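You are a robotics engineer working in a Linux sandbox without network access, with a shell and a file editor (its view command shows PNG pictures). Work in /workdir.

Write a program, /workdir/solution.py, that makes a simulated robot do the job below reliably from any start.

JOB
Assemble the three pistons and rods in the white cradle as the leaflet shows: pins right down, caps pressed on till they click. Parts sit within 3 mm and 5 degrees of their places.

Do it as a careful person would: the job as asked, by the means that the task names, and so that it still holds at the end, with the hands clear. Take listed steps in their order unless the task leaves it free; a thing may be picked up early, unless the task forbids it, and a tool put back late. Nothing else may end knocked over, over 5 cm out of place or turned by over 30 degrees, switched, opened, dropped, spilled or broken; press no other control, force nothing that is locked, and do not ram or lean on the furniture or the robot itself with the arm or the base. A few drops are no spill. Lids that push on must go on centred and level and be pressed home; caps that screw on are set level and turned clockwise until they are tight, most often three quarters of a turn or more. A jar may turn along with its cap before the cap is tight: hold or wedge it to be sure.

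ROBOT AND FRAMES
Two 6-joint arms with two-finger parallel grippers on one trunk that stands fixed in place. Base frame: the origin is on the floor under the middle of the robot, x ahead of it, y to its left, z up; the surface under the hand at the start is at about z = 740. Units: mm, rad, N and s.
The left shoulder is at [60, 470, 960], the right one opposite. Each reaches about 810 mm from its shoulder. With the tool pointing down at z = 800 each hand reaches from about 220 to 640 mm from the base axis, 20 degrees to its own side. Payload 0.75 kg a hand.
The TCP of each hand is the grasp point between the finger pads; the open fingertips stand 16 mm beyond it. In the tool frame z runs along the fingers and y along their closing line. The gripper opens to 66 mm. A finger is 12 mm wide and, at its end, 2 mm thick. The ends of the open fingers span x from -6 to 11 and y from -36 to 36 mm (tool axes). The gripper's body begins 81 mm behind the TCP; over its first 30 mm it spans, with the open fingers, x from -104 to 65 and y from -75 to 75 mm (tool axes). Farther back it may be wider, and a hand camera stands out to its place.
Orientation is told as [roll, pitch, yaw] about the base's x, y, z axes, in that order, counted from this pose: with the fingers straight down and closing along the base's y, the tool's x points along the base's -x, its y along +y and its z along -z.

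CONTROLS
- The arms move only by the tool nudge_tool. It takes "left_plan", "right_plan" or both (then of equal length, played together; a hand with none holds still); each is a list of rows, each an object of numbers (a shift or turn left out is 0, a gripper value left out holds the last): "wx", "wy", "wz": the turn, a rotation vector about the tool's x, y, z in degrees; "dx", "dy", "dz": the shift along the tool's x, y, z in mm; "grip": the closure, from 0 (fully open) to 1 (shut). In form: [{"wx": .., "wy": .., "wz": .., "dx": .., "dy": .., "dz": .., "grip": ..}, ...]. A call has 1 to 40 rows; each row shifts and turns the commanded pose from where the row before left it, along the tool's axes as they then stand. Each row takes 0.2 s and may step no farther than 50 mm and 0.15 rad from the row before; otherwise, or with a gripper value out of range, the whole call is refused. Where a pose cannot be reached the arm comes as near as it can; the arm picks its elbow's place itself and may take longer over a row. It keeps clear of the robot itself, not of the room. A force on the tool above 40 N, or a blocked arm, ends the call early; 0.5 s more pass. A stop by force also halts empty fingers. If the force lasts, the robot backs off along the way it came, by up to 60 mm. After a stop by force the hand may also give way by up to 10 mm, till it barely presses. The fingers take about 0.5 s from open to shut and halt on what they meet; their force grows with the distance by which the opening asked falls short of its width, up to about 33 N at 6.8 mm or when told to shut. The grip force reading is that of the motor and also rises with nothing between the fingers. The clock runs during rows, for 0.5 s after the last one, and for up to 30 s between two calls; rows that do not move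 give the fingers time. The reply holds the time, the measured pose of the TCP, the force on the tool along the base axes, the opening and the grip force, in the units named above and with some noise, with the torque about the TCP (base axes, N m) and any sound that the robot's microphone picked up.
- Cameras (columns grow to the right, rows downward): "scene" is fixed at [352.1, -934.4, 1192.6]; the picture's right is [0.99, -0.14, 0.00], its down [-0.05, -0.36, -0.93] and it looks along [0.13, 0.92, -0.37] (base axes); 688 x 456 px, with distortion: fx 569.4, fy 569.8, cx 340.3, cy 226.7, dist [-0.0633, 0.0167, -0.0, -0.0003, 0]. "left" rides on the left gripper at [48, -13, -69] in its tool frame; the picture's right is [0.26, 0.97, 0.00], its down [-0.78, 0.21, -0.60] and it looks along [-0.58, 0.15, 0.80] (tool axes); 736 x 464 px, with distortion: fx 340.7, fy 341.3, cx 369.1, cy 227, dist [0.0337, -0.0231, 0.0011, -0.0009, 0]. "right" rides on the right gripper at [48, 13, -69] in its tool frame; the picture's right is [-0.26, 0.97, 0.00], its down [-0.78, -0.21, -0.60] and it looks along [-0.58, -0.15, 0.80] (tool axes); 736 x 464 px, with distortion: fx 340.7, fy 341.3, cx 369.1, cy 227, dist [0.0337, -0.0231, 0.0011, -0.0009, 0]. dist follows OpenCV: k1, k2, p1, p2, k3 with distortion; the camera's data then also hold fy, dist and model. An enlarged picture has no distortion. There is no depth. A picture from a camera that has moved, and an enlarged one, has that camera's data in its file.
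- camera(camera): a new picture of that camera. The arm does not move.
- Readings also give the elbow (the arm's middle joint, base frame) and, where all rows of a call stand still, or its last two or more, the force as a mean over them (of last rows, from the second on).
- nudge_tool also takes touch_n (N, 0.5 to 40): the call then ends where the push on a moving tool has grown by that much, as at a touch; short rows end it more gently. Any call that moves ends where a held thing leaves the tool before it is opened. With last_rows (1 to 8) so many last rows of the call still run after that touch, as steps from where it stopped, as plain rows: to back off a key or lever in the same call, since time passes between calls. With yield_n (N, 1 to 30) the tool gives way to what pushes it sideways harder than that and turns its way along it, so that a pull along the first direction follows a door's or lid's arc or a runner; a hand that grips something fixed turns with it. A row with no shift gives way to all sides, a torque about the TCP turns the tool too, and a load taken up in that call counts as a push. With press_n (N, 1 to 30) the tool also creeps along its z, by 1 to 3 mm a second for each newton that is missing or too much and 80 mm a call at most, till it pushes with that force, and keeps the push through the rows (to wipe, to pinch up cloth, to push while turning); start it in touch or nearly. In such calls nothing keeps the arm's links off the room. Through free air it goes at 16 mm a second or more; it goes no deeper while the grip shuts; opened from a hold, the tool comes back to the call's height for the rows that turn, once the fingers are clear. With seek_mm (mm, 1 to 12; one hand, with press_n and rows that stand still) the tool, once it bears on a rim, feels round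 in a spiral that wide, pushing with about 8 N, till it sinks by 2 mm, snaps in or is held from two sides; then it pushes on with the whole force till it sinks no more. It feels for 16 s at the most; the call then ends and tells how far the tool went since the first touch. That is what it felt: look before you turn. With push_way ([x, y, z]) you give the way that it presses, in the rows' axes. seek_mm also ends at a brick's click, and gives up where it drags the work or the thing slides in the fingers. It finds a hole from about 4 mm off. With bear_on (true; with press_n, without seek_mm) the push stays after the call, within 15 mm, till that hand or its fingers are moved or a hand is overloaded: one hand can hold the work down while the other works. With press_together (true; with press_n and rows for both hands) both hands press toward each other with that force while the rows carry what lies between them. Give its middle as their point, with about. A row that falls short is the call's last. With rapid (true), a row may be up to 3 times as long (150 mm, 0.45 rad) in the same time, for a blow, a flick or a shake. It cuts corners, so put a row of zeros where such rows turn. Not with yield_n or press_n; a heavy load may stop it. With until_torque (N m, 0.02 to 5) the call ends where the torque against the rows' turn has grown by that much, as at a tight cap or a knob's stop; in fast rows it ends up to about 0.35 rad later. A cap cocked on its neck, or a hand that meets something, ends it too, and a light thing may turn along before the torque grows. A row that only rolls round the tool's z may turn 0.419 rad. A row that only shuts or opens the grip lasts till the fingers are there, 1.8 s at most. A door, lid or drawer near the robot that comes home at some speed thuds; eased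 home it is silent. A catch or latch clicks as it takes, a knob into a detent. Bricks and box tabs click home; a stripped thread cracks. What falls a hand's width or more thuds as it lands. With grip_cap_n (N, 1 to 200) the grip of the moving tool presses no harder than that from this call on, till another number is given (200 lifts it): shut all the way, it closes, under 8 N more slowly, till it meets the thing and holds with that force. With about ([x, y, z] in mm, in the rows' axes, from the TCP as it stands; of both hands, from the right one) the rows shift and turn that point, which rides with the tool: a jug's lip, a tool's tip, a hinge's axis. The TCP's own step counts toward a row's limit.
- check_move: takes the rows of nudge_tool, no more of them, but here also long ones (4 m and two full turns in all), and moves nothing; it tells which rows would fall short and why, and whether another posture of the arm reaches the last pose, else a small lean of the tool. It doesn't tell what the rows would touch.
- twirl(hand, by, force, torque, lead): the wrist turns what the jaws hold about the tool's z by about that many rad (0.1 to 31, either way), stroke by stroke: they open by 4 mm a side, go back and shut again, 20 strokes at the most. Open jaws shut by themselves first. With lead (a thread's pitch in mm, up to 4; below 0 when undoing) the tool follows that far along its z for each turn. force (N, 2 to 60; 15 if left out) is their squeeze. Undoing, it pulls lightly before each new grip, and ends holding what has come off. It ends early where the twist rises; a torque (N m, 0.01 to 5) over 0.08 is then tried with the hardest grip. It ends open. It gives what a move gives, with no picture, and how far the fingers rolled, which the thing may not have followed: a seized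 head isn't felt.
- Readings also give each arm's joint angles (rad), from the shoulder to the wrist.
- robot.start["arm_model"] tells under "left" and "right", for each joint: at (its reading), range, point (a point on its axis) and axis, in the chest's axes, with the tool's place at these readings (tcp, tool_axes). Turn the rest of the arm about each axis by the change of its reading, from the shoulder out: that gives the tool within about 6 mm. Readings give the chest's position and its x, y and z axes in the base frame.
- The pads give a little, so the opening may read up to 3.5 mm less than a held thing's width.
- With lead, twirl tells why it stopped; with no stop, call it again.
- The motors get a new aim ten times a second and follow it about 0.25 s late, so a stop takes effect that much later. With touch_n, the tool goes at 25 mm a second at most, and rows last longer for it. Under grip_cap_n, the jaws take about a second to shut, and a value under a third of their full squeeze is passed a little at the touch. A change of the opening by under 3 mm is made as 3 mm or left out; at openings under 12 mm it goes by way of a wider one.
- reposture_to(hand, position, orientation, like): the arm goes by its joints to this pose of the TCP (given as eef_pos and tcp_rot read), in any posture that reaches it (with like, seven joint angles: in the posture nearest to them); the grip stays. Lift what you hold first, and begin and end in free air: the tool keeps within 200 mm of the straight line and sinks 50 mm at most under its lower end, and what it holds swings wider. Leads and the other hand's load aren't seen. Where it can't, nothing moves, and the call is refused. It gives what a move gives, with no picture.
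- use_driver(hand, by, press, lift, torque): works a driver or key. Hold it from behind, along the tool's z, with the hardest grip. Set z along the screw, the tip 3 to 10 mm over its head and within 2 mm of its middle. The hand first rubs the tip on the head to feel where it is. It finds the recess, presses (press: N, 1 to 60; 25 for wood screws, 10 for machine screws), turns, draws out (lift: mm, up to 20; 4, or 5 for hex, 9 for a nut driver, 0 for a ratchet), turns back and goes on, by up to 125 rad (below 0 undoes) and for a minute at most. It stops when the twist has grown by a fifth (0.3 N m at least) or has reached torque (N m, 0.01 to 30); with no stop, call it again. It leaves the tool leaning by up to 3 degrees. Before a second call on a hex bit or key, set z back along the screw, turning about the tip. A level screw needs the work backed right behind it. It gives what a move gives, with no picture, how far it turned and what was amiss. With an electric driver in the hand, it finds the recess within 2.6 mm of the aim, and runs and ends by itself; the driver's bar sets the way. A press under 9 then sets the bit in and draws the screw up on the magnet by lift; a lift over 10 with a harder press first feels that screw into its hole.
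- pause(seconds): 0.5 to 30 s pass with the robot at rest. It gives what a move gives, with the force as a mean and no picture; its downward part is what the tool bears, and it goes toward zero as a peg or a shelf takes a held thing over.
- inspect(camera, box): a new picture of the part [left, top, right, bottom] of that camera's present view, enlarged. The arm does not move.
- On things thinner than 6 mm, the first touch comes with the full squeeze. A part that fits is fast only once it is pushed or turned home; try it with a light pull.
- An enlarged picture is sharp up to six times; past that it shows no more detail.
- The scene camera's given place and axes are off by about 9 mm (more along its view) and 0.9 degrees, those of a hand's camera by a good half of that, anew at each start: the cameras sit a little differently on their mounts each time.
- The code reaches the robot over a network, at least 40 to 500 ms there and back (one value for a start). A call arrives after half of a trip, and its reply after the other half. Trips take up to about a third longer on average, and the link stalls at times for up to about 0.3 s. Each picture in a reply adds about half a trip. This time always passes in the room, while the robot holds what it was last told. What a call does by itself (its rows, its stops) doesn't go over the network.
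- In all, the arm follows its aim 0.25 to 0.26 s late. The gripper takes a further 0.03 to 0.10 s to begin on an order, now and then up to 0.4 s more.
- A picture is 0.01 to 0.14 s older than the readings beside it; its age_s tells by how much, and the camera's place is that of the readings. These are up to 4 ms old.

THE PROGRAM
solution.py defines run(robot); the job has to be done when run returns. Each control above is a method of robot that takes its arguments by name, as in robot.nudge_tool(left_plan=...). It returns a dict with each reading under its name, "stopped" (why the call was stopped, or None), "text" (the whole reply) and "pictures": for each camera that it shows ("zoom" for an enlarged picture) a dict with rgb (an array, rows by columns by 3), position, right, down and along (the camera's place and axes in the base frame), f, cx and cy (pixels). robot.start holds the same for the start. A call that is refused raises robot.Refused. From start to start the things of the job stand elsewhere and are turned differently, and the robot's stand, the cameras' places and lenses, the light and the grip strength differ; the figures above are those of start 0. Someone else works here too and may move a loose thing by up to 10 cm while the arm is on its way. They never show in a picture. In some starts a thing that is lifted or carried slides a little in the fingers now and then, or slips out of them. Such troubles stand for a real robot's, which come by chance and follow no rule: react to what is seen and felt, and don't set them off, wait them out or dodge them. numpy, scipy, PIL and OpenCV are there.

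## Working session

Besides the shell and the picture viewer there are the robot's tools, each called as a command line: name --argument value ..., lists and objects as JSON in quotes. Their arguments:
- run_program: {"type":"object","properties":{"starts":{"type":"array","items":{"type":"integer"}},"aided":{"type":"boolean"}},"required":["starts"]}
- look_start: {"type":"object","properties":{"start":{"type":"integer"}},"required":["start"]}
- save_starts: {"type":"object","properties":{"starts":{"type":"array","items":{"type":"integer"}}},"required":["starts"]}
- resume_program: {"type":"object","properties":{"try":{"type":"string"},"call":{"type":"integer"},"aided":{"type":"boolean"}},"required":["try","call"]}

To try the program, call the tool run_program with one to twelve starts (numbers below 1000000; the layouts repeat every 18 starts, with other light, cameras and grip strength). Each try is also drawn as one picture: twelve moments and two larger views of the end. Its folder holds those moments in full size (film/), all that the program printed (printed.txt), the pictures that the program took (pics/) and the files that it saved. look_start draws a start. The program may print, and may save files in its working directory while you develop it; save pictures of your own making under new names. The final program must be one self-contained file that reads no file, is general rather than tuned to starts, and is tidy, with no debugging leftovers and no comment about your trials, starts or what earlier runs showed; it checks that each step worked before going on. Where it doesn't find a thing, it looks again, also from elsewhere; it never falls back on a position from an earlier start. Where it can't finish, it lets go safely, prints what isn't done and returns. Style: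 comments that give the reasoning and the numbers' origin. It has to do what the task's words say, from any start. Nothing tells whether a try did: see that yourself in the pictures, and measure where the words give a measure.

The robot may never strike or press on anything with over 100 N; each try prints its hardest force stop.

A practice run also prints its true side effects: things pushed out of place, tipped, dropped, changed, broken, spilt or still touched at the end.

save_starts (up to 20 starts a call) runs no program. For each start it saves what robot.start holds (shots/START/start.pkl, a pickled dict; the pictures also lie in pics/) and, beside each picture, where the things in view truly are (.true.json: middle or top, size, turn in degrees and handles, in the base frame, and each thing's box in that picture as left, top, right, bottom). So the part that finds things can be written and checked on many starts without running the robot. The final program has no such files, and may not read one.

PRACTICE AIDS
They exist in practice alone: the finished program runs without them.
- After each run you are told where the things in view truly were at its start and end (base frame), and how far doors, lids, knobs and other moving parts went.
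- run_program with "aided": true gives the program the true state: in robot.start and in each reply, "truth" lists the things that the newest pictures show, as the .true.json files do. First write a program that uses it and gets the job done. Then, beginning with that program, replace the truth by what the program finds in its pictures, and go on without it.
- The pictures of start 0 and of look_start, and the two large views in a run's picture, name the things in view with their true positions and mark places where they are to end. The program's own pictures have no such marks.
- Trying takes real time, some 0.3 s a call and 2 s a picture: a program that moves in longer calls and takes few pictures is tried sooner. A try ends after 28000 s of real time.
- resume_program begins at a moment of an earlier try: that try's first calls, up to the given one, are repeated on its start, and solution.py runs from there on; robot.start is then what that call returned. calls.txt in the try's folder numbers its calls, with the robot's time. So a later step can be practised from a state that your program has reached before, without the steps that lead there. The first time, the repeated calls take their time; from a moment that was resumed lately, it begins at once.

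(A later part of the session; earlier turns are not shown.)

```bash
cd /workdir && cat sol/e_arm.py sol/f_cell.py
```

```text
# ------------------------------------------------------------------------------------------------ one arm

class Trouble(Exception):
    """A step went wrong in a way that a new look and a new try may mend."""


# By how much a joint comes to rest beside its aim (rad): sag, and friction against the way it last went. These are
# the means of slow moves to and fro; each arm goes on to learn its own.
SAG = np.array([0, 22, 7, 0, 2, 0]) / 1000
FRICTION = np.array([5.5, 16, 7, 3, 2, 4]) / 1000
STIFFNESS = np.array([45, 270, 227, 12, 37, 10.4]) * 1000       # of the joints, N mm a radian, from pushes on the table
TRACE = None
TIP = np.array([4.2, 0, 15.6])          # between the fingers' ends, in the tool's axes


def camera_pose(picture):
    axes = np.c_[picture["right"], picture["down"], picture["along"]]
    return pose(Rotation.from_matrix(axes).as_matrix(), picture["position"])


class Arm:
    """Takes and tells true poses: the readings are off by an angle at each joint, which calibrate() finds."""

    def __init__(self, cell, name):
        self.cell, self.name, self.side = cell, name, SIDE[name]
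        self.lens = cell.robot.start["pictures"][name]
        self.mount = inv(self.read_pose()) @ camera_pose(self.lens)
        self.offset, self.way = np.zeros(6), np.zeros(6)
        self.sag, self.friction = SAG.copy(), FRICTION.copy()
        self.load = self.hold = None        # the part in the fingers, and its pose in the tool's axes
        self.hands = {}
        self.take_up(self.read_joints() - self.sag)

    def read(self, what):
        return self.cell.reading[f"{self.name}_{what}"]

    def read_pose(self):
        return pose(Rotation.from_euler("xyz", self.read("tcp_rot")).as_matrix() @ DOWN, self.read("eef_pos"))

    def read_joints(self):
        """From the pose, which reads ten times finer than the joints' own readings."""
        return backward(self.side, self.read_pose())

    @property
    def joints(self):
        return self.read_joints() + self.offset

    @property
    def tool(self):
        return forward(self.side, self.joints)

    @property
    def opening(self):
        return self.read("gripper_width")

    def hand(self, opening=None):
        """Models of the fingers alone and of the whole hand."""
        opening = round(2 * (self.opening if opening is None else opening)) / 2
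        if opening not in self.hands:
            self.hands[opening] = Model(finger_solids(opening)), hand_model(self.side, opening)
        return self.hands[opening]

    def body(self):
        return Body(self.hand()[1], self.tool)

    def ease(self, T):
        """How far (rad) the joints at this pose stay from their limits and from a straight elbow or wrist."""
        q = (backward(self.side, T) - self.offset).T
        elbow = q[2] + min(0, self.offset[2]) - BEND
        return np.min([elbow, q[4], 2.2 - q[4], 0.2 + 4 * (1.22 - q[1]), 2.2 - abs(q[3]), 3.05 - abs(q[5])], axis=0)

    # -------------------------------------------------------------------------------------------- moving

    def take_up(self, aim):
        """Sets the commanded pose outright; rows are only steps from it."""
        T = forward(self.side, aim)
        turn = Rotation.from_matrix(T[:3, :3] @ DOWN).as_euler("xyz")
        self.cell.call("reposture_to", hand=self.name, position=T[:3, 3].tolist(), orientation=turn.tolist())
        self.aim = aim

    def send(self, aims, grip=None):
        """Commands these joint aims, one row each; steps that might be too long for a row are split."""
        aims = [q for a, b in zip([self.aim, *aims], aims)
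                for q in np.linspace(a, b, int(distance(*(forward(self.side, e) for e in (a, b))) / 40) + 2)[1:]]
        for first in range(0, len(aims), 40):
            batch = aims[first:first + 40]
            poses = [forward(self.side, q) for q in [self.aim, *batch]]
            steps = [gap(A, B) * spread(1, 180 / np.pi) for A, B in zip(poses, poses[1:])]
            rows = [dict(zip(("dx", "dy", "dz", "wx", "wy", "wz"), step.round(5).tolist())) for step in steps]
            if grip is not None:
                rows[0]["grip"] = float(grip)
            stopped = self.cell.call("nudge_tool", **{self.name + "_plan": rows})["stopped"]
            self.aim = batch[-1]
            if stopped:
                self.way[:] = 0
                self.take_up(self.read_joints() - self.sag)
                raise Trouble(f"the {self.name} arm was stopped: {stopped}")
        if self.load:
            self.load.pose = self.tool @ self.hold

    def open_to(self, opening):
        self.send([self.aim], grip=1 - opening / 66)

    def bend(self, q, force, point):
        """By how much the joints' aims must lead for the tool to bear with a force at one of its points."""
        return force @ jacobian(self.side, q, apply(forward(self.side, q), point))[:3] / STIFFNESS

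    def neutral(self, q):
        """The aim at which the joints, with the load that they carry, would stay at q even without friction."""
        aim = q - self.offset - self.sag
        if self.load:
            aim = aim + self.bend(q, np.array([0, 0, self.load.kind.weight]), apply(self.hold, self.load.kind.centre))
        return aim

    def relax(self):
        """Takes all push off the tool, which then stays where it is when the fingers open."""
        neutral = self.neutral(self.joints)
        self.send([neutral + np.clip(self.aim - neutral, -0.5 * self.friction, 0.5 * self.friction)])

    def follow(self, path, speed):
        """Goes through true joint vectors, at up to speed mm a row, easing in and out."""
        start = self.joints
        path = np.array([start, *path])
        poses = [forward(self.side, q) for q in path]
        legs = [distance(A, B) + 1e-6 for A, B in zip(poses, poses[1:])]
        run = np.r_[0, np.cumsum(legs)]
        n = int(np.ceil(1.6 * run[-1] / speed))
        marks = run[-1] * (1 - np.cos(np.pi * np.arange(n + 1) / n)) / 2
        rows = np.array([np.interp(marks, run, column) for column in path.T]).T
        aims = []
        for step, q in zip(np.diff(rows, axis=0), rows[1:]):
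            self.way = np.clip(self.way + step / 0.001, -1, 1)
            aims.append(self.neutral(q) + self.way * self.friction)
        self.send(aims)
        # What the joints that went far enough fell short by tells their sag at this posture.
        moved_far = np.abs(path[-1] - path[max(0, len(path) - 4)]) > 0.02
        self.sag += 0.5 * moved_far * np.clip(self.joints - path[-1], -0.01, 0.01) * (SAG > 0.005)

    def line(self, A, B):
        """True joint vectors along the straight line from one tool pose to another."""
        x, n = gap(A, B), int(distance(A, B) / 10) + 1
        return [backward(self.side, A @ twist(x * i / n)) for i in range(1, n + 1)]

    def creep(self, goal, point=TIP, within=0.5, stride=3.0, give=10.0):
        """Goes straight on, in short checked steps, till a point of the tool is at a place; gives what is left.

        The commanded turn takes effect in steps of about 8 mrad, which shake the fingers by a millimetre or two,
        so only shifts are used. The move ends early when the command has run ahead by give mm, which means that
        the tool touches something.
        """
        axes = rz(self.bearing(goal))       # outward, to the left, up
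        whole = (goal - apply(self.tool, point)) @ axes
        steps, ahead = int(np.linalg.norm(whole) / stride) + 1, 0.0
        way = np.array([np.sign(whole[0]) if whole[0] < -3 else 1, -self.side * np.sign(self.way[0] + 1e-9),
                        np.sign(whole[2]) if whole[2] > 3 else -1])
        for n in range(1, steps + 7):
            here = apply(self.tool, point)
            miss = (goal - here) @ axes - whole * max(0, 1 - n / steps)
            # Shoulder and elbow have 20 and 6 mm of play at the fingers: turning them back does more harm than good.
            due = (miss * way > within * np.array([0.8, 0.8, 1.6])) | (np.abs(miss) > (2.5, 1.8 * within, 4))
            if ahead > give or (n >= steps and not due.any()):
                break
            step = due * miss * (0.7 if n >= steps else 1.0)
            if step[1] * way[1] < 0:
                way[1], self.way[0] = -way[1], -np.sign(self.way[0] + 1e-9)
                step[1] += way[1] * 1.5 * self.friction[0] * np.linalg.norm(here - shoulder(self.side))
            self.send([backward(self.side, shift(*axes @ step) @ forward(self.side, self.aim))])
            ahead += (step - (apply(self.tool, point) - here) @ axes) @ whole / max(np.linalg.norm(whole), 1e-6)
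            if TRACE is not None:
                TRACE.append((step, (goal - apply(self.tool, point)) @ axes, round(ahead, 1)))
        return goal - apply(self.tool, point)

    def descend(self, goal, point=TIP, within=0.5):
        """Comes down on a pose steeply from the near side, so that no joint has to turn back on the last stretch."""
        axes = rz(self.bearing(goal[:3, 3]))
        side = np.sign((self.tool[:3, 3] - goal[:3, 3]) @ axes[:, 1] + 1e-9)
        far, near = (shift(*axes @ (-r, t * side, z)) @ goal for r, t, z in ((8, 6, 18), (3, 2.5, 9)))
        self.follow(self.line(self.tool, far) + self.line(far, near), 12)
        return self.creep(apply(goal, point), point, within)

    def press(self, way, point, most):
        """Pushes along a way, harder by 2.5 N at each step, till there is a click or the force is reached.

        The waist is ten times softer at the fingers than the other joints, so merely aiming beyond the work would
        push askew: each joint's aim leads by what its own share of the force takes.
        """
        start, self.cell.heard = self.tool, ""
        for force in np.arange(2.5, most + 1, 2.5):
            gone = (apply(self.tool, point) - apply(start, point)) @ way
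            q = backward(self.side, shift(*way * gone) @ start)
            lead = self.bend(q, force * way, point)
            self.send([self.neutral(q) + lead + np.clip(lead / 0.005, -1, 1) * self.friction])
            NOTE('press', force, 'gone', apply(self.tool, point) - apply(start, point), 'F', self.read('ft_force'), self.read('torque'), 'dq', (self.aim - self.read_joints()) * 1000, 'tau', np.r_[self.read('ft_force'), 1000 * np.array(self.read('torque'))] @ jacobian(self.side, self.read_joints(), self.read_pose()[:3, 3]) / 1000, self.cell.heard)
            if "click" in self.cell.heard:
                break
        self.relax()

    def glide(self, goal, speed=12):
        self.follow(self.line(self.tool, goal), speed)

    # -------------------------------------------------------------------------------------------- looking

    def shoot(self, *targets):
        """A view for each target (a place and how many mm across it), or else the whole view."""
        camera, lens = self.tool @ self.mount, self.lens
        size = np.array(lens["rgb"].shape[1::-1])
        boxes = []
        for place, across in targets or [(apply(camera, (0, 0, 1)), 9)]:
            P = apply(inv(camera), place)
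            # Enlarging shows more detail up to six times.
            half = size / 2 * np.clip(across * lens["f"] / max(P[2], 1) / size[1], 1 / 6, 1)
            middle = np.clip(lens["f"] * P[:2] / max(P[2], 1) + (lens["cx"], lens["cy"]), half, size - half)
            box = [int(v) for v in (*(middle - half), *(middle + half))]
            if box not in boxes:
                boxes.append(box)
        views = [View(self.cell.call("inspect", camera=self.name, box=box)["pictures"]["zoom"]) for box in boxes]
        return Shot(camera, views, (self.hand()[0], inv(self.mount)))

    def sight(self, target, azimuth, tilt, distance):
        """The tool pose that shows a place in the upper part of the picture, which the fingers leave free."""
        R = lean(azimuth, tilt)
        ray = self.mount[:3, :3] @ (0, -0.34, 0.94)
        return pose(R, target - R @ (self.mount[:3, 3] + distance * ray))

    def bearing(self, place):
        """The azimuth of a place from this arm's shoulder."""
        way = np.asarray(place) - shoulder(self.side)
        return np.arctan2(way[1], way[0])


# ------------------------------------------------------------------------------------------------ the workplace

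CAMERA_SPREAD = spread(0.7, 0.003)      # of a calibrated hand camera's pose, from the residuals of calibrations


def green_patch(shot):
    """Where on the table the largest patch of green lies, which is the cradle's plate; None if there is none."""
    view = shot.views[0]
    mask = (likeness(view.blurred(1), GREEN) > 0.5).astype(np.uint8)
    mask = cv2.morphologyEx(mask, cv2.MORPH_OPEN, np.ones((3, 3)))
    v, u = np.nonzero(mask)
    if len(u) < 300:
        return None
    P = on_plane(shot, view, np.c_[u, v], TABLE + 7)
    # The leaflet's drawings are green too, but seem to lie farther off than any place that an arm can reach.
    P = P[P[:, 0] < 720]
    return (np.percentile(P, 3, axis=0) + np.percentile(P, 97, axis=0)) / 2 if len(P) > 300 else None


def on_plane(shot, view, uv, height):
    """Where the rays through these pixels come down to a height."""
    rays = view.rays(uv) @ shot.pose[:3, :3].T
    return shot.pose[:3, 3] + rays * ((height - shot.pose[2, 3]) / np.minimum(rays[:, 2], -1e-3))[:, None]


class Cell:
    """The robot and what is known of the things round it."""

    def __init__(self, robot):
        self.robot, self.reading, self.heard = robot, robot.start, ""
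        self.cradle = self.leaflet = None
        self.racks, self.parts = [], []
        self.arms = [Arm(self, name) for name in SIDE]

    def call(self, control, **arguments):
        reply = getattr(self.robot, control)(**arguments)
        if "left_eef_pos" in reply:
            self.reading = reply
            self.heard += reply["text"] * ("click" in reply["text"])
        return reply

    def other(self, arm):
        return self.arms[1 - self.arms.index(arm)]

    def things(self):
        return [b for b in (self.cradle, self.leaflet) if b] + self.racks + self.parts

    def scene(self, arm):
        """What may show in a hand's pictures and is modelled well enough to say what it hides."""
        return [self.cradle, *self.parts, self.other(arm).body()]

    def place_cradle(self, T):
        self.cradle = self.cradle or Body(CRADLE, T)
        self.cradle.pose = T
        self.leaflet = Body(LEAFLET, T @ LEAFLET_PLACE)

    # -------------------------------------------------------------------------------------------- keeping clear

    def clearance(self, points, bodies, most=25.0):
        """The least distance from these points to the table and to these bodies, up to most."""
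        least, lo, hi = min(most, points[:, 2].min() - TABLE), points.min(0), points.max(0)
        for body in bodies:
            if least > 0 and np.linalg.norm(np.clip(body.middle, lo, hi) - body.middle) < body.model.radius + least:
                least = body.distance(points, least)
        return least

    def swept(self, arm, path, bodies):
        """The clearance of hand and load at each joint vector of a path."""
        points = arm.hand()[1].skin
        if arm.load:
            points = np.r_[points, apply(arm.hold, arm.load.model.skin)]
        return np.array([self.clearance(apply(forward(arm.side, q), points), bodies) for q in path])

    def routes(self, arm, goal):
        """Ways to a pose: up, across and down again, from the lowest to the highest."""
        for height in (0, 70, 100, 130, 170, 220):
            A, B = (shift(z=max(0, TABLE + height - T[2, 3])) @ T for T in (arm.tool, goal))
            if min(arm.ease(A), arm.ease(B)) < min(0.15, arm.ease(arm.tool), arm.ease(goal)) - 0.01:
                continue
            qa, qb = backward(arm.side, A), backward(arm.side, B)
            across = np.linspace(qa, qb, int(np.abs(qb - qa).max() / 0.03) + 2)
            yield arm.line(arm.tool, A) + list(across[1:]) + arm.line(B, goal)

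    def travel(self, arm, goal):
        """Takes a hand to a pose by the lowest way that keeps 18 mm clear, which is twice what the tool strays."""
        things, other = [b for b in self.things() if b is not arm.load], self.other(arm)
        ways = []
        for path in self.routes(arm, goal):
            room = self.swept(arm, path, things)
            # Near both ends the way only has to lead away from whatever is close there.
            rise = 2.0 * np.arange(len(path))
            lack = (np.minimum(18, np.minimum(room[0] + rise, room[-1] + rise[::-1]) - 2) - room).max()
            if room.min() > min(room[0], room[-1], 8) - 2:
                ways.append((lack + 0.5 * len(ways), path))
            if lack <= 0:
                break
        if not ways:
            raise Trouble(f"no free way for the {arm.name} hand")
        path = min(ways, key=lambda w: w[0])[1]
        if self.hands_meet(arm, path):
            self.park(other)
        arm.follow(path, 25 if arm.load else 36)

    def hands_meet(self, arm, path):
        other, skin = self.other(arm).body(), arm.hand()[1].skin[::5]
        return any(other.distance(apply(forward(arm.side, q), skin), 50) < 45 for q in path[::-2])

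    def park(self, arm):
        """Hand up and out to its own side."""
        goal = pose(lean(-0.3 * arm.side, 0), (340, 380 * arm.side, 960))
        if np.linalg.norm(arm.tool[:3, 3] - goal[:3, 3]) > 30:
            self.travel(arm, goal)

    def face(self, arm, target, turn=0.0, tilt=0.15, distance=260):
        """Turns a hand's camera on a place, from as near to the wanted stand as the arm reaches with ease."""
        way, things = rz(arm.bearing(target))[:, 0], [b for b in self.things() if b is not arm.load]
        changes = itertools.product(range(0, 200, 15), (0, -0.1, 0.1, -0.2, 0.2, 0.35), (0, 30, 60))
        for back, more, up in sorted(changes, key=lambda c: c[0] + 250 * abs(c[1]) + c[2]):
            goal = shift(*(0, 0, up) - back * way) @ arm.sight(target, arm.bearing(target) - turn * arm.side,
                                                               tilt + more, distance)
            if arm.ease(goal) > 0.3 and self.swept(arm, [backward(arm.side, goal)], things)[0] > 20:
                return self.travel(arm, goal)
        raise Trouble(f"the {arm.name} camera has no view of a place")

    # -------------------------------------------------------------------------------------------- calibration

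    def fit_mount(self, arm, shots):
        """The camera's true place on the hand, from the fingers in its pictures; it is some 3 mm off each way."""
        best = None
        for guess in itertools.product((-3, 3), repeat=3):
            fingers = Body(Model(finger_solids(arm.opening)[::2]), np.eye(4))
            camera = Shot(shift(*guess) @ arm.mount, [s.views[0] for s in shots], (PIN, shift(z=-100)))
            fit = Fit([camera], {camera: spread(5, 0.006)}, [fingers], [fingers], 3.0)
            if best is None or fit.share[fingers] > best[0]:
                best = fit.share[fingers], camera.pose, fit.doubt[camera]
            if best[0] > 0.6:
                break
        return best

    def find_cradle(self, arm):
        """The first sight of the cradle, while the camera's pose is still off by degrees."""
        for y, z in ((20, 960), (120, 1000), (-100, 1000)):
            self.travel(arm, pose(lean(-0.2 * arm.side, 0.1), (400, y * arm.side, z)))
            shot = arm.shoot()
            patch = green_patch(shot)
            if patch is None:
                continue
            guesses = [pose(rz(yaw), (*patch[:2], TABLE)) @ shift(50) for yaw in np.arange(-0.4, 0.41, 0.04)]
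            fits = []
            for T in search(shot, CRADLE, guesses, 70):
                body = Body(CRADLE, T)
                fits.append((Fit([shot], {body: spread(30, 0.1)}, [], [body], 8.0).share[body], body.pose))
            share, T = max(fits, key=lambda f: f[0], default=(0, None))
            if share > 0.5:
                return shot, T
        raise Trouble("the cradle is not to be seen")

    def calibrate(self):
        """Finds each arm's joint offsets and camera mount, and the cradle, from views of the cradle."""
        sights, mounts = [], {}
        for arm in self.arms:
            self.park(self.other(arm))
            shot, seen = self.find_cradle(arm)
            if self.cradle is None:
                self.place_cradle(pose(rz(heading(seen)), (*seen[:2, 3], TABLE)))
            share, arm.mount, doubt = self.fit_mount(arm, [shot])
            mounts[arm] = arm.mount, np.linalg.inv(doubt + np.diag(spread(0.2, 0.002) ** 2))
            shot.pose = self.cradle.pose @ inv(seen) @ shot.pose
            # Azimuth beside the bearing, tilt, distance and point of aim: the postures of the work, and some more.
            views = [None, (0, 0.1, 240, -90, 0), (0.1, 0.6, 200, -30, 45), (-0.7, 0.7, 190, -20, 60),
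                     (-0.7, 0.3, 170, -70, 80), (0, 0.75, 180, 0, 10), (0.6, 0.4, 220, -80, 30),
                     (0, 0.35, 160, -120, 0), (-0.5, 0.9, 230, 0, 90), (-0.3, 0.1, 250, -100, 110)]
            for view in views:
                if view:
                    turn, tilt, distance, x, y = view
                    self.face(arm, apply(self.cradle.pose, (x, y * arm.side, LANE)), turn, tilt, distance)
                    shot = arm.shoot()
                few = sum(s[0] is arm for s in sights) < 3
                fit = Fit([shot], {shot: spread(20, 0.05)}, [self.cradle], [self.cradle], 6.0 if few else 2.5)
                if fit.share[self.cradle] > 0.45:
                    sights.append((arm, arm.read_joints(), inv(self.cradle.pose) @ shot.pose,
                                   np.linalg.inv(fit.doubt[shot] + np.diag(spread(0.3, 0.0015) ** 2))))
                    self.solve(sights, mounts)
            if sum(s[0] is arm for s in sights) < 5:
                raise Trouble(f"the {arm.name} arm could not be calibrated")
        return sights

    def solve(self, sights, mounts):
        """Least squares for the cradle's pose, the offsets and the mounts, over all sights of the cradle so far."""
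        level = pose(rz(heading(self.cradle.pose)), (*self.cradle.pose[:2, 3], TABLE))
        for _ in range(4):
            H, b = np.zeros((30, 30)), np.zeros(30)

            def add(columns, J, info, error):
                H[np.ix_(columns, columns)] += J.T @ info @ J
                b[columns] -= J.T @ info @ error

            add(np.r_[:6], np.eye(6), np.diag(spread((50, 50, 1), (1e-4, 1e-4, 0.1)) ** -2), gap(level, self.cradle.pose))
            for arm, first in zip(self.arms, (6, 18)):
                add(np.r_[first:first + 6], np.eye(6), np.diag(spread(0.025, 0.06) ** -2), arm.offset)
                mount, info = mounts.get(arm, (arm.mount, np.eye(6)))
                add(np.r_[first + 6:first + 12], np.eye(6), info, gap(mount, arm.mount))
                for _, q, seen, info in (s for s in sights if s[0] is arm):
                    camera = forward(arm.side, q + arm.offset) @ arm.mount
                    J = np.kron(np.eye(2), camera[:3, :3].T) @ jacobian(arm.side, q + arm.offset, camera[:3, 3])
                    error = gap(self.cradle.pose @ seen, camera)
                    # A sight that disagrees with the rest counts for less.
                    doubted = info / (1 + error @ info @ error / 30 * (len(sights) > 4))
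                    add(np.r_[:6, first:first + 12], np.c_[-adjoint(inv(seen)), J, np.eye(6)], doubted, error)
            x = np.linalg.solve(H, b)
            self.place_cradle(self.cradle.pose @ twist(x[:6]))
            for arm, first in zip(self.arms, (6, 18)):
                arm.offset = arm.offset + x[first:first + 6]
                arm.mount = arm.mount @ twist(x[first + 6:first + 12])
```

```bash
cd /workdir && cat sol/g_kinds.py sol/h_eyes.py sol/i_hands.py
```

```text
# ------------------------------------------------------------------------------------------------ the four kinds of part

def pinches(width, cost, point, depth, step=5, roll=0.0):
    """Grasps from all round a closing line that runs along y, or is rolled from it about x.

    A grasp is the tool's pose in the part's axes, the width between the fingers and a cost. The fingers' ends go
    past the point by depth: as they toe in, they hold a round thing only if they reach beyond its widest line.
    """
    for angle in np.radians(np.arange(-180, 180, step)):
        yield pose(rx(roll) @ lean(0, angle), point) @ shift(-TIP[0], 0, depth - TIP[2]), width, cost


class Kind:
    """weight (N) and centre of mass; home: its pose in its lane's axes; turns: those that leave it looking the same;
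    rests: how it may lie on a level top, first as it is laid out, then as it may fall; patch: the least and the most
    bare metal that it shows (mm2); grasps: see pinches."""

    def __init__(self, name, model, weight, centre, home, turns, rests, patch, grasps):
        self.name, self.model, self.weight, self.centre, self.home = name, model, weight, centre, home
        self.turns, self.rests, self.patch = np.array([pose(R) for R in turns]), rests, patch
        self.grasps = [g for family in grasps for g in family]


class Part(Body):
    def __init__(self, kind, at):
        super().__init__(kind.model, at)
        self.kind, self.lane = kind, None


def resting(model, R):
    """The model turned so, its middle over the origin and its lowest point on z = 0."""
    T = pose(R) @ shift(*-model.middle)
    return shift(z=-apply(T, model.tris.reshape(-1, 3))[:, 2].min()) @ T


FLIP = [np.eye(3), rx(np.pi)]
QUARTER = np.pi / 2
# On a level top a piston tips back from its crown on to the edge of its skirt.
TIPPED = ry(-np.arctan2(29 - FLAT, 35))

PISTONS = Kind("piston", PISTON, 2.3, (31, 0, 0), shift(0.4, 0, AXIS), FLIP,
               [shift(-26, 0, AXIS + 2)] + [resting(PISTON, R) for R in (TIPPED, rx(QUARTER), rx(1.1), rx(-1.1),
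                                                                         ry(QUARTER), ry(-QUARTER))], (900, 6000),
               [pinches(58, abs(x - 34) / 200 + abs(roll) / 3 + (7 - depth) / 40, (x, 0, 0), depth, 4, roll)
                for x in (6, 16, 30, 43) for roll in (-0.26, -0.13, 0, 0.13, 0.26) for depth in (7, 4)])
RODS = Kind("rod", ROD, 2.2, (42, 0, 0), shift(0.4 + BORE - SPAN, 0, LANE + HALF), FLIP,
            [resting(ROD, np.eye(3))], (1100, 6000), [pinches(18.3, 0, (41, 0, 0), 2)])
PINS = Kind("pin", PIN, 0.35, (0, 0, 0), shift(0.4 + BORE, 0, 17.5 + 19),
            [R @ rz(a) for R in FLIP for a in np.radians(np.arange(0, 360, 15))],
            [shift(z=23), resting(PIN, ry(QUARTER))], (40, 900),
            [[g for g in pinches(15, cost, (0, 0, 13), depth) if g[0][2, 2] < -0.3] for depth, cost in ((5, 0), (1.5, 0.2))])
CAPS = Kind("cap", CAP, 0.45, (-10, 0, 0), RODS.home, FLIP,
            [resting(CAP, R) for R in (np.eye(3), ry(QUARTER), ry(-QUARTER))], (350, 1900),
            [pinches(55, 0, (-6, 0, 0), -2)])
KINDS = PISTONS, RODS, PINS, CAPS


# ------------------------------------------------------------------------------------------------ finding the parts

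def bare_metal(shot, scene):
    """Patches of bare metal that the known things don't explain, as (place, area in mm2, places of its pixels).

    Wood is warm in colour even where stained or shaded, and metal isn't; on the cradle, metal is darker.
    """
    view = shot.views[0]
    rgb, uv = view.grid()
    _, stuff, _, owner = (a.reshape(*rgb.shape[:2], *a.shape[1:]) for a in cast(shot.placed(scene), view.rays(uv)))
    P = on_plane(shot, view, uv, TABLE + 15).reshape(rgb.shape)
    within = (P[..., 0] > 230) & (P[..., 0] < 820) & (np.abs(P[..., 1]) < 580)
    total = rgb.sum(-1) + 12
    warm = (rgb[..., 0] - rgb[..., 2]) / total

    def inner(mask):
        return cv2.erode(mask.astype(np.uint8), np.ones((3, 3))) > 0

    table, cradle = inner(owner < 0) & within, inner(owner == 0) & (stuff != BLACK)
    metal = table & (warm < 0.72 * np.median(warm[table])) if table.sum() > 500 else np.zeros_like(table)
    if (cradle & (stuff == WHITE)).sum() > 100:
        dark = total < 0.55 * np.median(total[cradle & (stuff == WHITE)])
        metal |= inner(cradle & dark & (likeness(rgb, GREEN) < 0.3))
    count, labels = cv2.connectedComponents(cv2.dilate(metal.astype(np.uint8), np.ones((3, 3))))
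    area = (3 * np.linalg.norm(P - shot.pose[:3, 3], axis=2) / view.f) ** 2
    area *= (np.linalg.norm(view.rays(uv), axis=1) ** -3).reshape(area.shape)
    masks = [metal & (labels == k) for k in range(1, count)]
    return [(P[m].mean(0), area[m].sum(), P[m]) for m in masks]


class Eyes(Cell):
    """Finds the parts and keeps their poses up to date."""

    def recognise(self, arm, patch, kinds, fallen):
        """The part that makes a patch of metal, from an enlarged picture; None if none of these kinds fits."""
        place, area, pixels = patch
        kinds = [k for k in kinds if k.patch[0] < area < k.patch[1]]
        if not kinds:
            return None
        shot, scene = arm.shoot((place, 2.6 * max(k.model.radius for k in kinds) + 20)), self.scene(arm)
        eye, best = shot.pose[:3, 3], (0, None)
        floor = TABLE + LANE * (self.cradle.distance([(*place[:2], TABLE + 3)]) < 0)
        for kind in kinds:
            for rest in kind.rests if fallen else kind.rests[:1]:
                middle = apply(rest, kind.model.middle)[2] + floor
                spot = eye + (place - eye) * (middle - eye[2]) / (place[2] - eye[2])
                # A step of the turn moves the model's ends by about 5 mm.
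                count = 1 if kind is PINS and rest[2, 2] > 0.9 else int(1.2 * kind.model.radius)
                poses = [pose(rz(a), (*spot[:2], floor)) @ rest for a in np.arange(count) * 2 * np.pi / count]
                for T in search(shot, kind.model, poses, 12 + 0.3 * kind.model.radius, scene, 3):
                    ray = apply(T, kind.model.middle) - eye
                    part = Part(kind, shift(*ray * ((middle - eye[2]) / ray[2] - 1)) @ T)
                    doubt = lying(T, 6, 8, 0.1, 0.15) if fallen else lying(T, 6, 1, 0.01, 0.15)
                    fit = Fit([shot], {part: doubt}, [], scene + [part], 3.0)
                    # It has to lie on the pictured edges, and to cover the patch: a cap also fits a rod's end.
                    cover = np.mean(cast([(kind.model, inv(shot.pose) @ part.pose)], apply(inv(shot.pose), pixels))[3] == 0)
                    merit = fit.share[part] * min(1, cover / 0.7) * (fit.shown[part] > 4 * kind.model.radius)
                    NOTE('recognise', fit, part, place, area, cover, merit)
                    if merit > best[0]:
                        best = merit, part
        return best[1] if best[0] > 0.55 else None

    def hunt(self, kinds, stands, fallen=False):
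        """Looks from one stand (arm, place) after another till all three of each of these kinds are known."""
        def missing():
            return [k for k in kinds if sum(p.kind is k for p in self.parts) < 3]

        for arm, place in stands:
            if not missing():
                break
            self.face(arm, np.array([*place[:2], TABLE]), 0, 0.05, 270)
            shot = arm.shoot()
            for patch in sorted(bare_metal(shot, self.scene(arm)), key=lambda p: np.linalg.norm(p[0][:2] - place[:2])):
                # Beyond 45 degrees from straight down, parts hide one another; a later stand will do better.
                if np.linalg.norm(patch[0][:2] - shot.pose[:2, 3]) < 1.1 * (shot.pose[2, 3] - TABLE):
                    part = self.recognise(arm, patch, missing(), fallen)
                    if part and all(np.linalg.norm(part.middle - p.middle) > 12 for p in self.parts):
                        self.parts.append(part)
        return not missing()

    def stands(self, arm):
        """Places to look at that cover an arm's side of the table twice over."""
        return [(arm, np.array([x, y * arm.side])) for x, y in
                ((400, 230), (540, 230), (560, 380), (420, 400), (330, 300), (480, 300), (600, 300), (620, 450),
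                 (520, 100), (340, 80))]

    def survey(self):
        """Finds all twelve parts; those that stand in racks are looked for on the left first, the others on the right."""
        left, right = self.arms
        for kinds, first, second in (((RODS, CAPS), right, left), ((PISTONS, PINS), left, right)):
            self.hunt(kinds, self.stands(first) + self.stands(second))
        for part in self.parts:
            if part.kind is PISTONS:
                self.racks.append(Body(PISTON_RACK, part.pose))
            elif part.kind is PINS:
                self.racks.append(Body(PIN_RACK, pose(self.cradle.pose[:3, :3], part.middle)))

    def look(self, arm, loose, reach=4.0, local=False):
        """Measures parts anew: {part: covariance}. With local, the cradle and so the lanes are measured along with
        them, which cancels what is left of the arm's own error at this posture. Gives the parts that were not there.
        """
        targets = [(p.middle, 2.3 * p.model.radius + 4 * reach) for p in loose]
        before = {p: p.pose for p in loose}
        if local:
            targets.append((arm.tool[:3, 3], 1000))
            loose = {**loose, self.cradle: lying(self.cradle.pose, 1.2, 1.2, 0.003, 0.003)}
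        fit = Fit([arm.shoot(*targets)], loose, [], self.scene(arm), reach)
        NOTE('look', fit, before)
        lost = [p for p in before if fit.share[p] < 0.45 or fit.shown[p] < 1.5 * p.model.radius]
        for part in lost:
            part.pose = before[part]
        if arm.load in before:
            arm.hold = inv(arm.tool) @ arm.load.pose
        return lost


# ------------------------------------------------------------------------------------------------ taking and putting down

def span(width):
    """The opening with which the fingers come and go."""
    return min(66.0, width + 20)


def stand_off(T):
    """Back from a grasp to where the part shows clear of the fingers, and these pass over it."""
    return shift(z=max(0, 38 + 60 * T[2, 2])) @ T @ shift(z=-60)


class Hands(Eyes):
    """Chooses grasps and moves parts about. A part often needs both arms, as neither reaches the whole table."""

    def lane(self, lane):
        return self.cradle.pose @ shift(y=lane * PITCH)

    def reach(self, arm, tools):
        """Marks for a stack of tool poses: 0 below 0.2 rad to spare at the joints, there or just above; 1 from 0.45."""
        flat = tools.reshape(-1, 4, 4)
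        ease = np.minimum(arm.ease(flat), arm.ease(shift(z=35) @ flat) + 0.05) * (flat[:, 2, 2] < -0.2)
        return ((ease > 0.2) * (np.minimum(ease / 0.45, 1) + 0.1 * np.minimum(ease, 0.8))).reshape(tools.shape[:-2])

    def best_turn(self, arm, part, at, G, width):
        """Marks for a grasp on a part at a pose, full ones with 4 mm of room; and the like-looking pose to use."""
        poses, best = at @ part.kind.turns, (0.0, at)
        marks, bodies = self.reach(arm, poses @ G), [b for b in self.things() if b is not part]
        for k in np.argsort(-marks):
            if marks[k] <= best[0]:
                break
            room = self.clearance(apply(poses[k] @ G, arm.hand(span(width))[1].skin), bodies, 4)
            best = max(best, (marks[k] * room / 4, poses[k]), key=lambda b: b[0])
        return best

    def leg(self, part, A, B):
        """The best arm and grasp for taking a part from one pose to another, as (marks, arm, grasp)."""
        grasps, best = part.kind.grasps, (0.0, None, None)
        held = part.kind.turns[:, None] @ np.array([G for G, _, _ in grasps])
        bound = np.array([np.minimum(self.reach(arm, A @ held).max(0), self.reach(arm, B @ held).max(0))
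                          for arm in self.arms]) * [1 - cost for _, _, cost in grasps]
        for a, g in zip(*np.unravel_index(np.argsort(-bound, axis=None), bound.shape)):
            if bound[a, g] <= best[0]:
                break
            arm, (G, width, cost) = self.arms[a], grasps[g]
            marks = min(self.best_turn(arm, part, T, G, width)[0] for T in (A, B)) * (1 - cost)
            best = max(best, (marks, arm, grasps[g]), key=lambda b: b[0])
        return best

    def stops(self, part):
        """Free places within reach of both arms: the near end of the middle lane, and the table before the cradle."""
        rest = part.kind.rests[part.kind is PISTONS]
        bodies = [b for b in self.parts if b is not part]
        sites = [(-158 + part.model.middle[0] - part.model.skin[:, 0].min(), 0, LANE)]
        sites += [(-215 - part.model.radius, y, 0) for y in (0, 70, -70)]
        places = [self.cradle.pose @ shift(*site) @ rest for site in sites]
        return [T for T in places if self.clearance(apply(shift(z=15) @ T, part.model.skin), bodies) > 14][:2]

    def plan(self, part, goals, start=None, legs=2):
        """The first leg of the best way to one of some goals (pose, cost), as (marks, arm, grasp, pose to bring it to).

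        A way is as good as its worst grasp; each further leg costs a third.
        """
        start = part.pose if start is None else start
        ways = []
        for goal, cost in goals:
            marks, arm, grasp = self.leg(part, start, goal)
            ways.append((marks * (1 - cost), arm, grasp, goal))
        for stop in self.stops(part) if legs > 1 else ():
            if max(w[0] for w in ways) < 0.62 and distance(stop, start) > 15:
                marks, arm, grasp = self.leg(part, start, stop)
                ways.append((min(marks, marks and self.plan(part, goals, stop, legs - 1)[0]) * 2 / 3, arm, grasp, stop))
        return max(ways, key=lambda w: w[0])

    def take(self, arm, part, grasp):
        """Looks at a part from close by, grips it, lifts it and sees how it sits in the fingers."""
        G, width, _ = grasp
        part.pose = self.best_turn(arm, part, part.pose, G, width)[1]
        self.travel(arm, stand_off(part.pose @ G))
        if self.look(arm, {part: lying(part.pose, 5, 1.5, 0.015, 0.06)}, 6.0):
            self.parts.remove(part)
            raise Trouble(f"the {part.kind.name} is not where it was")
        if abs(arm.opening - span(width)) > 3:
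            arm.open_to(span(width))
        left = arm.descend(part.pose @ G, within=0.8)
        NOTE('at grasp', left, gap(part.pose @ G, arm.tool) * DEG)
        arm.open_to(0)
        NOTE('shut', arm.opening, gap(part.pose @ G, arm.tool) * DEG)
        # The pads give by up to 3.5 mm.
        if not width - 4.5 < arm.opening < width + 2.5:
            raise Trouble(f"the fingers did not close on the {part.kind.name} as they should")
        arm.load, arm.hold = part, inv(G)
        arm.glide(shift(z=35) @ arm.tool, 8)
        self.check_hold(arm, 3.0)

    def check_hold(self, arm, reach=2.0, beside=()):
        """Measures the part in the fingers, where it may have slid, along with the cradle and parts beside it."""
        part = arm.load
        loose = {part: spread(reach, 0.03 * reach), **{p: lying(p.pose, 1.2, 1, 0.005, 0.01) for p in beside}}
        if part in self.look(arm, loose, reach, self.cradle.distance([part.middle]) < 45):
            raise Trouble(f"the {part.kind.name} has slid in the fingers")
        NOTE('hold', pp(inv(arm.hold)))

    def bring(self, arm, site, above, beside=()):
        """Carries the load to a height above a site, and looks. A site is a function that gives a pose, as a look
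        may mend what it rests on. Gives such a function again, for the like-looking pose that suits the hand."""
        turn = inv(site()) @ self.best_turn(arm, arm.load, site(), inv(arm.hold), arm.opening)[1]
        self.travel(arm, shift(z=above) @ site() @ turn @ inv(arm.hold))
        self.check_hold(arm, beside=beside)
        return lambda: site() @ turn

    def lower(self, arm, at, sink=0.7):
        """Lowers the load on to what will bear it; gives how far it stays above its pose."""
        centre = arm.load.kind.centre
        arm.descend(shift(z=-sink) @ at @ inv(arm.hold), apply(arm.hold, centre), 0.7)
        NOTE('lowered', gap(at, arm.load.pose) * DEG)
        return (apply(arm.load.pose, centre) - apply(at, centre))[2]

    def let_go(self, arm):
        """Opens the fingers without a push on them, and backs off."""
        arm.relax()
        arm.load = None
        arm.open_to(span(arm.opening))
        arm.glide(stand_off(arm.tool), 15)

    def set_down(self, arm, at):
        part = arm.load
        at = self.bring(arm, lambda: at, 25)()
        self.lower(arm, at)
        self.let_go(arm)
        part.pose = at
        self.look(arm, {part: lying(at, 3, 1, 0.03, 0.05)})
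```

```bash
cd /workdir && cat sol/j_job.py dev.py exp.py mk.sh sim.py lab2.py mont.py; ls runs | tail -20
```

```text
# ------------------------------------------------------------------------------------------------ the job

class Job(Hands):
    def member(self, kind, lane):
        return next(p for p in self.parts if p.kind is kind and p.lane == lane)

    def home(self, kind, lane):
        """Where a part is to end. Each goes by the one before it, since these have some play in the cradle."""
        T = self.lane(lane) @ kind.home
        if kind is CAPS:
            rod = self.member(RODS, lane).pose
            return pose(rz(heading(rod)), (*rod[:2, 3], T[2, 3]))
        if kind is not PISTONS:
            bore = apply(self.member(PISTONS, lane).pose, (BORE, 0, 0))
            T = shift(*(bore - apply(T, (SPAN * (kind is RODS), 0, 0)))[:2]) @ T
        return T

    def seat_piston(self, arm, lane, drop):
        """The piston has 0.9 mm of room between the lane's end and the stop, so it goes down along the stop."""
        piston = arm.load
        at = self.bring(arm, lambda: self.home(PISTONS, lane), 34)()
        against, centre = at @ shift(1.5), apply(arm.hold, PISTONS.centre)
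        # 12.5 mm over the seat the skirt is still above the lane, and the crown is already before the stop.
        arm.descend(shift(z=12.5) @ against @ inv(arm.hold), centre, 0.7)
        NOTE('over', gap(at, piston.pose) * DEG)
        arm.creep(apply(shift(z=drop - 1.5) @ against, PISTONS.centre), centre, 0.7)
        NOTE('down', gap(at, piston.pose) * DEG)
        self.let_go(arm)
        piston.pose = at
        self.look(arm, {piston: spread(2, 0.05)}, 3.0, True)

    def slide_rod(self, arm, lane, _):
        rod, piston = arm.load, self.member(PISTONS, lane)
        home = self.bring(arm, lambda: self.home(RODS, lane) @ shift(-42), 22, [piston])
        self.lower(arm, home(), 0)
        for _ in range(2):
            self.check_hold(arm, beside=[piston])
            NOTE('rod', gap(home() @ shift(42 + SPAN), rod.pose @ shift(SPAN)) * DEG)
            arm.creep(apply(home(), (42 + SPAN, 0, 0)), apply(arm.hold, (SPAN, 0, 0)), 0.4, give=25)
            NOTE('rod', gap(home() @ shift(42 + SPAN), rod.pose @ shift(SPAN)) * DEG)
        self.let_go(arm)
        self.look(arm, {p: lying(p.pose, 1.5, 1, 0.01, 0.02) for p in (rod, piston)}, 2.0, True)

    def insert_pin(self, arm, lane, _):
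        pin, piston = arm.load, self.member(PISTONS, lane)
        home = self.bring(arm, lambda: self.home(PINS, lane), 38 + 16, [piston])
        foot = np.array([0, 0, -19 * np.sign(home()[2, 2])])
        arm.descend(shift(z=39 + 3) @ home() @ inv(arm.hold), apply(arm.hold, foot), 0.4)
        self.check_hold(arm, beside=[piston])
        NOTE('pin', apply(pin.pose, foot) - apply(home(), foot), pp(pin.pose))
        arm.creep(apply(shift(z=19) @ home(), foot), apply(arm.hold, foot), 0.4)
        NOTE('pin', apply(pin.pose, foot) - apply(home(), foot), pp(pin.pose))
        self.let_go(arm)
        self.look(arm, {pin: lying(pin.pose, 1, 10, 0.02, 0.01), piston: lying(piston.pose, 1.5, 1, 0.01, 0.02)}, 3.0, True)

    def press_cap(self, arm, lane, _):
        cap, rod = arm.load, self.member(RODS, lane)
        home = self.bring(arm, lambda: self.home(CAPS, lane) @ shift(-27), 22, [rod])
        self.lower(arm, home(), 0.5)
        self.check_hold(arm, beside=[rod])
        NOTE('cap', gap(home() @ shift(27), cap.pose) * DEG)
        arm.creep(apply(home(), (27, 0, 0)), arm.hold[:3, 3], 0.4, give=25)
        NOTE('cap', gap(home() @ shift(27), cap.pose) * DEG)
        arm.press(home()[:3, 0], arm.hold[:3, 3], 30)
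        NOTE('cap', gap(home() @ shift(27), cap.pose) * DEG)
        self.let_go(arm)
        self.look(arm, {p: lying(p.pose, 1.5, 1, 0.01, 0.02) for p in (rod, cap)}, 2.0, True)

    def goals(self, kind, lane):
        """Poses in which the fingers may leave a part in its lane, and what speaks against each."""
        home = self.home(kind, lane)
        if kind is PISTONS:
            return [(shift(z=drop) @ home, drop / 40) for drop in (0, 4, 8)]
        return [(shift(z=19 * (kind is PINS)) @ home, 0)]

    def install(self, kind, lane):
        part = min((p for p in self.parts if p.kind is kind and p.lane is None), key=lambda p: abs(p.middle[1]))
        skill = {PISTONS: self.seat_piston, RODS: self.slide_rod, PINS: self.insert_pin, CAPS: self.press_cap}[kind]
        for _ in range(3):
            goals = self.goals(kind, lane)
            marks, arm, grasp, goal = self.plan(part, goals)
            NOTE('plan', kind.name, lane, round(marks, 2), arm.name, desc(grasp[0]), pp(inv(self.cradle.pose) @ goal))
            self.take(arm, part, grasp)
            checkpoint(self, 'taken')
            if any(goal is g for g, _ in goals):
                skill(arm, lane, goal[2, 3] - self.home(kind, lane)[2, 3])
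                part.lane = lane
                NOTE('placed', (inv(self.home(kind, lane)) @ part.pose)[:3, 3], pp(part.pose))
                return
            self.set_down(arm, goal)
            checkpoint(self, 'stop')




# ---- development only
import pickle, time, traceback, os
np.set_printoptions(precision=2, suppress=True, linewidth=190)
DEG = spread(1, 180 / np.pi)
NCALL = [0]
_call = Cell.call
def call(self, control, **a):
    r = _call(self, control, **a); NCALL[0] += 1
    if r['stopped']: print('STOP', NCALL[0], r['stopped'])
    known = ('t:', 'left_', 'right_', 'chest', 'left joints', 'right joints')
    if control != 'inspect':
        extra = [l for l in r['text'].split('\n') if l and not l.startswith(known)]
        if extra: print('  TEXT', NCALL[0], extra)
    return r
Cell.call = call
def overlay(fit, gamma=0.8):
    ims = {}
    for (shot, view, body, o), (J, r, w) in zip(fit.outlines, fit.last):
        im = ims.setdefault(id(view), np.ascontiguousarray((255 * np.clip(view.rgb / 255, 0, 1) ** gamma).astype(np.uint8)[..., ::-1]))
        uv = view.project(apply(inv(shot.pose) @ body.pose, o.points))
        for u, ok in zip(uv, (w > 0.15) & (np.abs(r) < 1.5)): cv2.circle(im, tuple((u * 16).astype(int).tolist()), 16, (255, 0, 0) if ok else (0, 0, 255), -1, cv2.LINE_AA, 4)
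    return list(ims.values())
def save_fit(fit, tag):
    for i, im in enumerate(overlay(fit)): cv2.imwrite(f'o{NCALL[0]:04d}_{tag}_{i}.jpg', im, [cv2.IMWRITE_JPEG_QUALITY, 85])
def report(cell, sights):
    print('cradle', cell.cradle.pose[:3, 3], np.degrees(heading(cell.cradle.pose)).round(2))
    for arm in cell.arms:
        E = np.array([gap(cell.cradle.pose @ s[2] @ inv(arm.mount), forward(arm.side, s[1] + arm.offset)) * DEG for s in sights if s[0] is arm])
        print(arm.name, len(E), 'off', (arm.offset * 1000).round(), 'mount', arm.mount[:3, 3], 'rms', np.sqrt((E ** 2).mean(0)), 'sag', (arm.sag * 1000).round())
def pack(shot):
    return dict(pose=shot.pose.copy(), views=[dict(rgb=v.rgb.astype(np.uint8), f=v.f, cx=v.centre[0], cy=v.centre[1]) for v in shot.views], mount=inv(shot.fingers[1]), opening=2 * shot.fingers[0].boxes[0, 0, 1])
LOG = None
def log(*a):
    global LOG
    LOG = LOG or open('log.txt', 'w'); print(f'[{NCALL[0]}]', *a, file=LOG, flush=True)
def pp(T):
    return '%s %s' % (T[:3, 3].round(1), np.degrees(Rotation.from_matrix(T[:3, :3]).as_euler('xyz')).round(1))
def NOTE(what, *a):
    if what == 'recognise':
        fit, part, place, area, cover, merit = a
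        log('rec', part.kind.name, place.round(), 'area %d share %.2f shown %d cover %.2f merit %.2f' % (area, fit.share[part], fit.shown[part], cover, merit), pp(part.pose))
        if merit > 0.4: save_fit(fit, 'rec_%s_%02d' % (part.kind.name, merit * 100))
    elif what == 'look':
        fit, before = a
        for b in fit.share:
            log('look', getattr(getattr(b, 'kind', None), 'name', 'cradle'), 'share %.2f shown %d' % (fit.share[b], fit.shown[b]), pp(b.pose), 'moved', gap(before[b], b.pose) * DEG if b in before else '', 'sd', np.sqrt(np.diag(fit.doubt[b])) * DEG if b in fit.doubt else '')
        save_fit(fit, 'look')
        pickle.dump(dict(shots=[pack(s) for s in {id(o[0]): o[0] for o in fit.outlines}.values()], bodies=[(getattr(getattr(b, 'kind', None), 'name', 'cradle'), before.get(b), b.pose) for b in fit.share]), open(f'look{NCALL[0]:04d}.pkl', 'wb'))
    else: log(what, *a)
def checkpoint(cell, tag):
    S = dict(n=NCALL[0], cradle=cell.cradle.pose, racks=[(r.model is PIN_RACK, r.pose) for r in cell.racks], parts=[(KINDS.index(p.kind), p.pose, p.lane) for p in cell.parts],
             arms=[dict({k: getattr(a, k) for k in ('mount', 'offset', 'way', 'sag', 'friction', 'aim', 'hold')}, load=cell.parts.index(a.load) if a.load else None, lens={k: (v if k != 'rgb' else np.zeros(v.shape, np.uint8)) for k, v in a.lens.items()}) for a in cell.arms])
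    pickle.dump(S, open(f'ck_{NCALL[0]:04d}_{tag}.pkl', 'wb')); log('checkpoint', tag)
def restore(cls, robot, f):
    S = pickle.load(open(f, 'rb')); cell = cls.__new__(cls); NCALL[0] = S['n']
    cell.robot, cell.reading, cell.heard, cell.cradle = robot, robot.start, '', None
    cell.place_cradle(S['cradle']); cell.racks = [Body(PIN_RACK if k else PISTON_RACK, T) for k, T in S['racks']]; cell.parts = []; cell.arms = []
    for k, T, lane in S['parts']:
        cell.parts.append(Part(KINDS[k], T)); cell.parts[-1].lane = lane
    for name, d in zip(SIDE, S['arms']):
        a = Arm.__new__(Arm); a.__dict__.update(d); a.cell, a.name, a.side, a.hands = cell, name, SIDE[name], {}
        a.load = None if d['load'] is None else cell.parts[d['load']]; cell.arms.append(a)
    return cell
def desc(G): return 'x%3.0f z%3.0f lean%3.0f roll%3.0f' % (*apply(G, TIP)[::2], np.degrees(np.arctan2(G[0, 2], -G[2, 2])), np.degrees(np.arcsin(G[2, 1])))
def run(robot):
    cell=restore(Job,robot,'/workdir/runs/023_start0/ck_0069_survey.pkl'); out=[]
    for kind,arm,k in ((RODS,1,2),(CAPS,1,1),(PINS,0,1),(PISTONS,0,1),(None,0,0)):
        arm=cell.arms[arm]; body=[p for p in cell.parts if p.kind is kind][k] if kind else cell.cradle
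        for i,(turn,tilt) in enumerate(((0,-0.2),(0,0.5),(1.2,0.3),(2.3,0.2),(2.4,-0.4),(-1.2,0.3),(-2.3,0.1),(-2.4,-0.3))):
            mid=body.middle if kind else apply(body.pose,(25 if i%4!=1 else -60,90,25)); r=body.model.radius if kind else 45
            try: cell.face(arm,mid,turn,tilt,150+(r>60)*50)
            except Trouble as t: print(t); continue
            shot=arm.shoot((mid,2.2*r)); out.append(dict(pack(shot),kind=kind.name if kind else 'cradle',at=body.pose))
    pickle.dump(out,open('dims.pkl','wb'))
#!/bin/bash
# mk.sh [extra files]: builds solution.py
cd /workdir; cat sol/[a-y]_*.py "$@" > solution.py; python3 -c "import solution"
import solution as S, pickle, time, numpy as np
from solution import *
L=pickle.load(open('/workdir/layouts.pkl','rb'))
class R: start=pickle.load(open('/workdir/shots/0/start.pkl','rb'))
S.log=lambda *a: None
def make(s):
    cell=restore(Job,R,'/workdir/runs/023_start0/ck_0069_survey.pkl'); o,yaw,T=L[s]
    for a in cell.arms: a.offset=np.zeros(6)
    cell.place_cradle(pose(rz(yaw),(*o,TABLE))); cell.parts=[]; cell.racks=[]
    for t in T:
        k={'piston':PISTONS,'connecting rod':RODS,'gudgeon pin':PINS,'big-end cap':CAPS}.get(t['name'])
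        if k:
            P=pose(rz(np.radians(t['yaw']+90)),t['centre'])@shift(*-k.model.middle); cell.parts.append(Part(k,P))
            if k is PISTONS: cell.racks.append(Body(PISTON_RACK,P))
            if k is PINS: cell.racks.append(Body(PIN_RACK,P))
    return cell
import glob,json,os,pickle,sys,time
for f in sorted(glob.glob('/workdir/sol/[a-y]_*.py')): exec(compile(open(f).read(),f,'exec'))
from mont import mont
np.set_printoptions(precision=2,suppress=True,linewidth=170)
def loadpic(f):
    c=json.load(open(f.replace('.png','.json'))); c['rgb']=cv2.imread(f)[...,::-1]
    if 'dist' in c:
        K=np.array([[c['f'],0,c['cx']],[0,c['fy'],c['cy']],[0,0,1]]); K2=K.copy(); K2[1,1]=c['f']
        c['rgb']=cv2.undistort(np.ascontiguousarray(c['rgb']),K,np.array(c['dist']),None,K2)
    return c
def campose(c): return pose(Rotation.from_matrix(np.c_[c['right'],c['down'],c['along']]).as_matrix(),c['position'])
def overlay(fit,gamma=0.8):
    ims={}
    for (shot,view,body,o),(J,r,w) in zip(fit.outlines,fit.last):
        im=ims.setdefault(id(view),np.ascontiguousarray((255*np.clip(view.rgb/255,0,1)**gamma).astype(np.uint8)[...,::-1]))
        uv=view.project(apply(inv(shot.pose)@body.pose,o.points))
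        for u,ok in zip(uv,(w>0.15)&(np.abs(r)<1.5)): cv2.circle(im,tuple((u*16).astype(int)),16,(255,0,0) if ok else (0,0,255),-1,cv2.LINE_AA,4)
    return list(ims.values())
def unpack(d):
    return Shot(d['pose'].copy(),[View(v) for v in d['views']],(Model(finger_solids(d['opening'])),inv(d['mount'])))
import sys,cv2,numpy as np
def mont(files,cols,scale,out,labels=None):
    ims=[]
    for i,f in enumerate(files):
        im=cv2.imread(f) if isinstance(f,str) else f
        im=cv2.resize(im,None,fx=scale,fy=scale,interpolation=cv2.INTER_AREA if scale<1 else cv2.INTER_CUBIC)
        if labels: cv2.putText(im,str(labels[i]),(4,16),0,0.5,(0,255,255),1)
        ims.append(im)
    h=max(i.shape[0] for i in ims);w=max(i.shape[1] for i in ims)
    rows=(len(ims)+cols-1)//cols
    M=np.zeros((rows*h,cols*w,3),np.uint8)
    for i,im in enumerate(ims):
        M[i//cols*h:i//cols*h+im.shape[0],i%cols*w:i%cols*w+im.shape[1]]=im
    cv2.imwrite(out,M)
if __name__=='__main__':
    mont(sys.argv[4:],int(sys.argv[2]),float(sys.argv[3]),sys.argv[1],[f.split('/')[-1] for f in sys.argv[4:]])
013_start11
014_start0
015_start0
016_start0
017_start0
018_start0
019_start0
020_start0
021_start0
022_start0
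022_start11
022_start14
022_start4
022_start7
023_start0
023_start4
024_start0
025_start0
026_start0
027_start0
```

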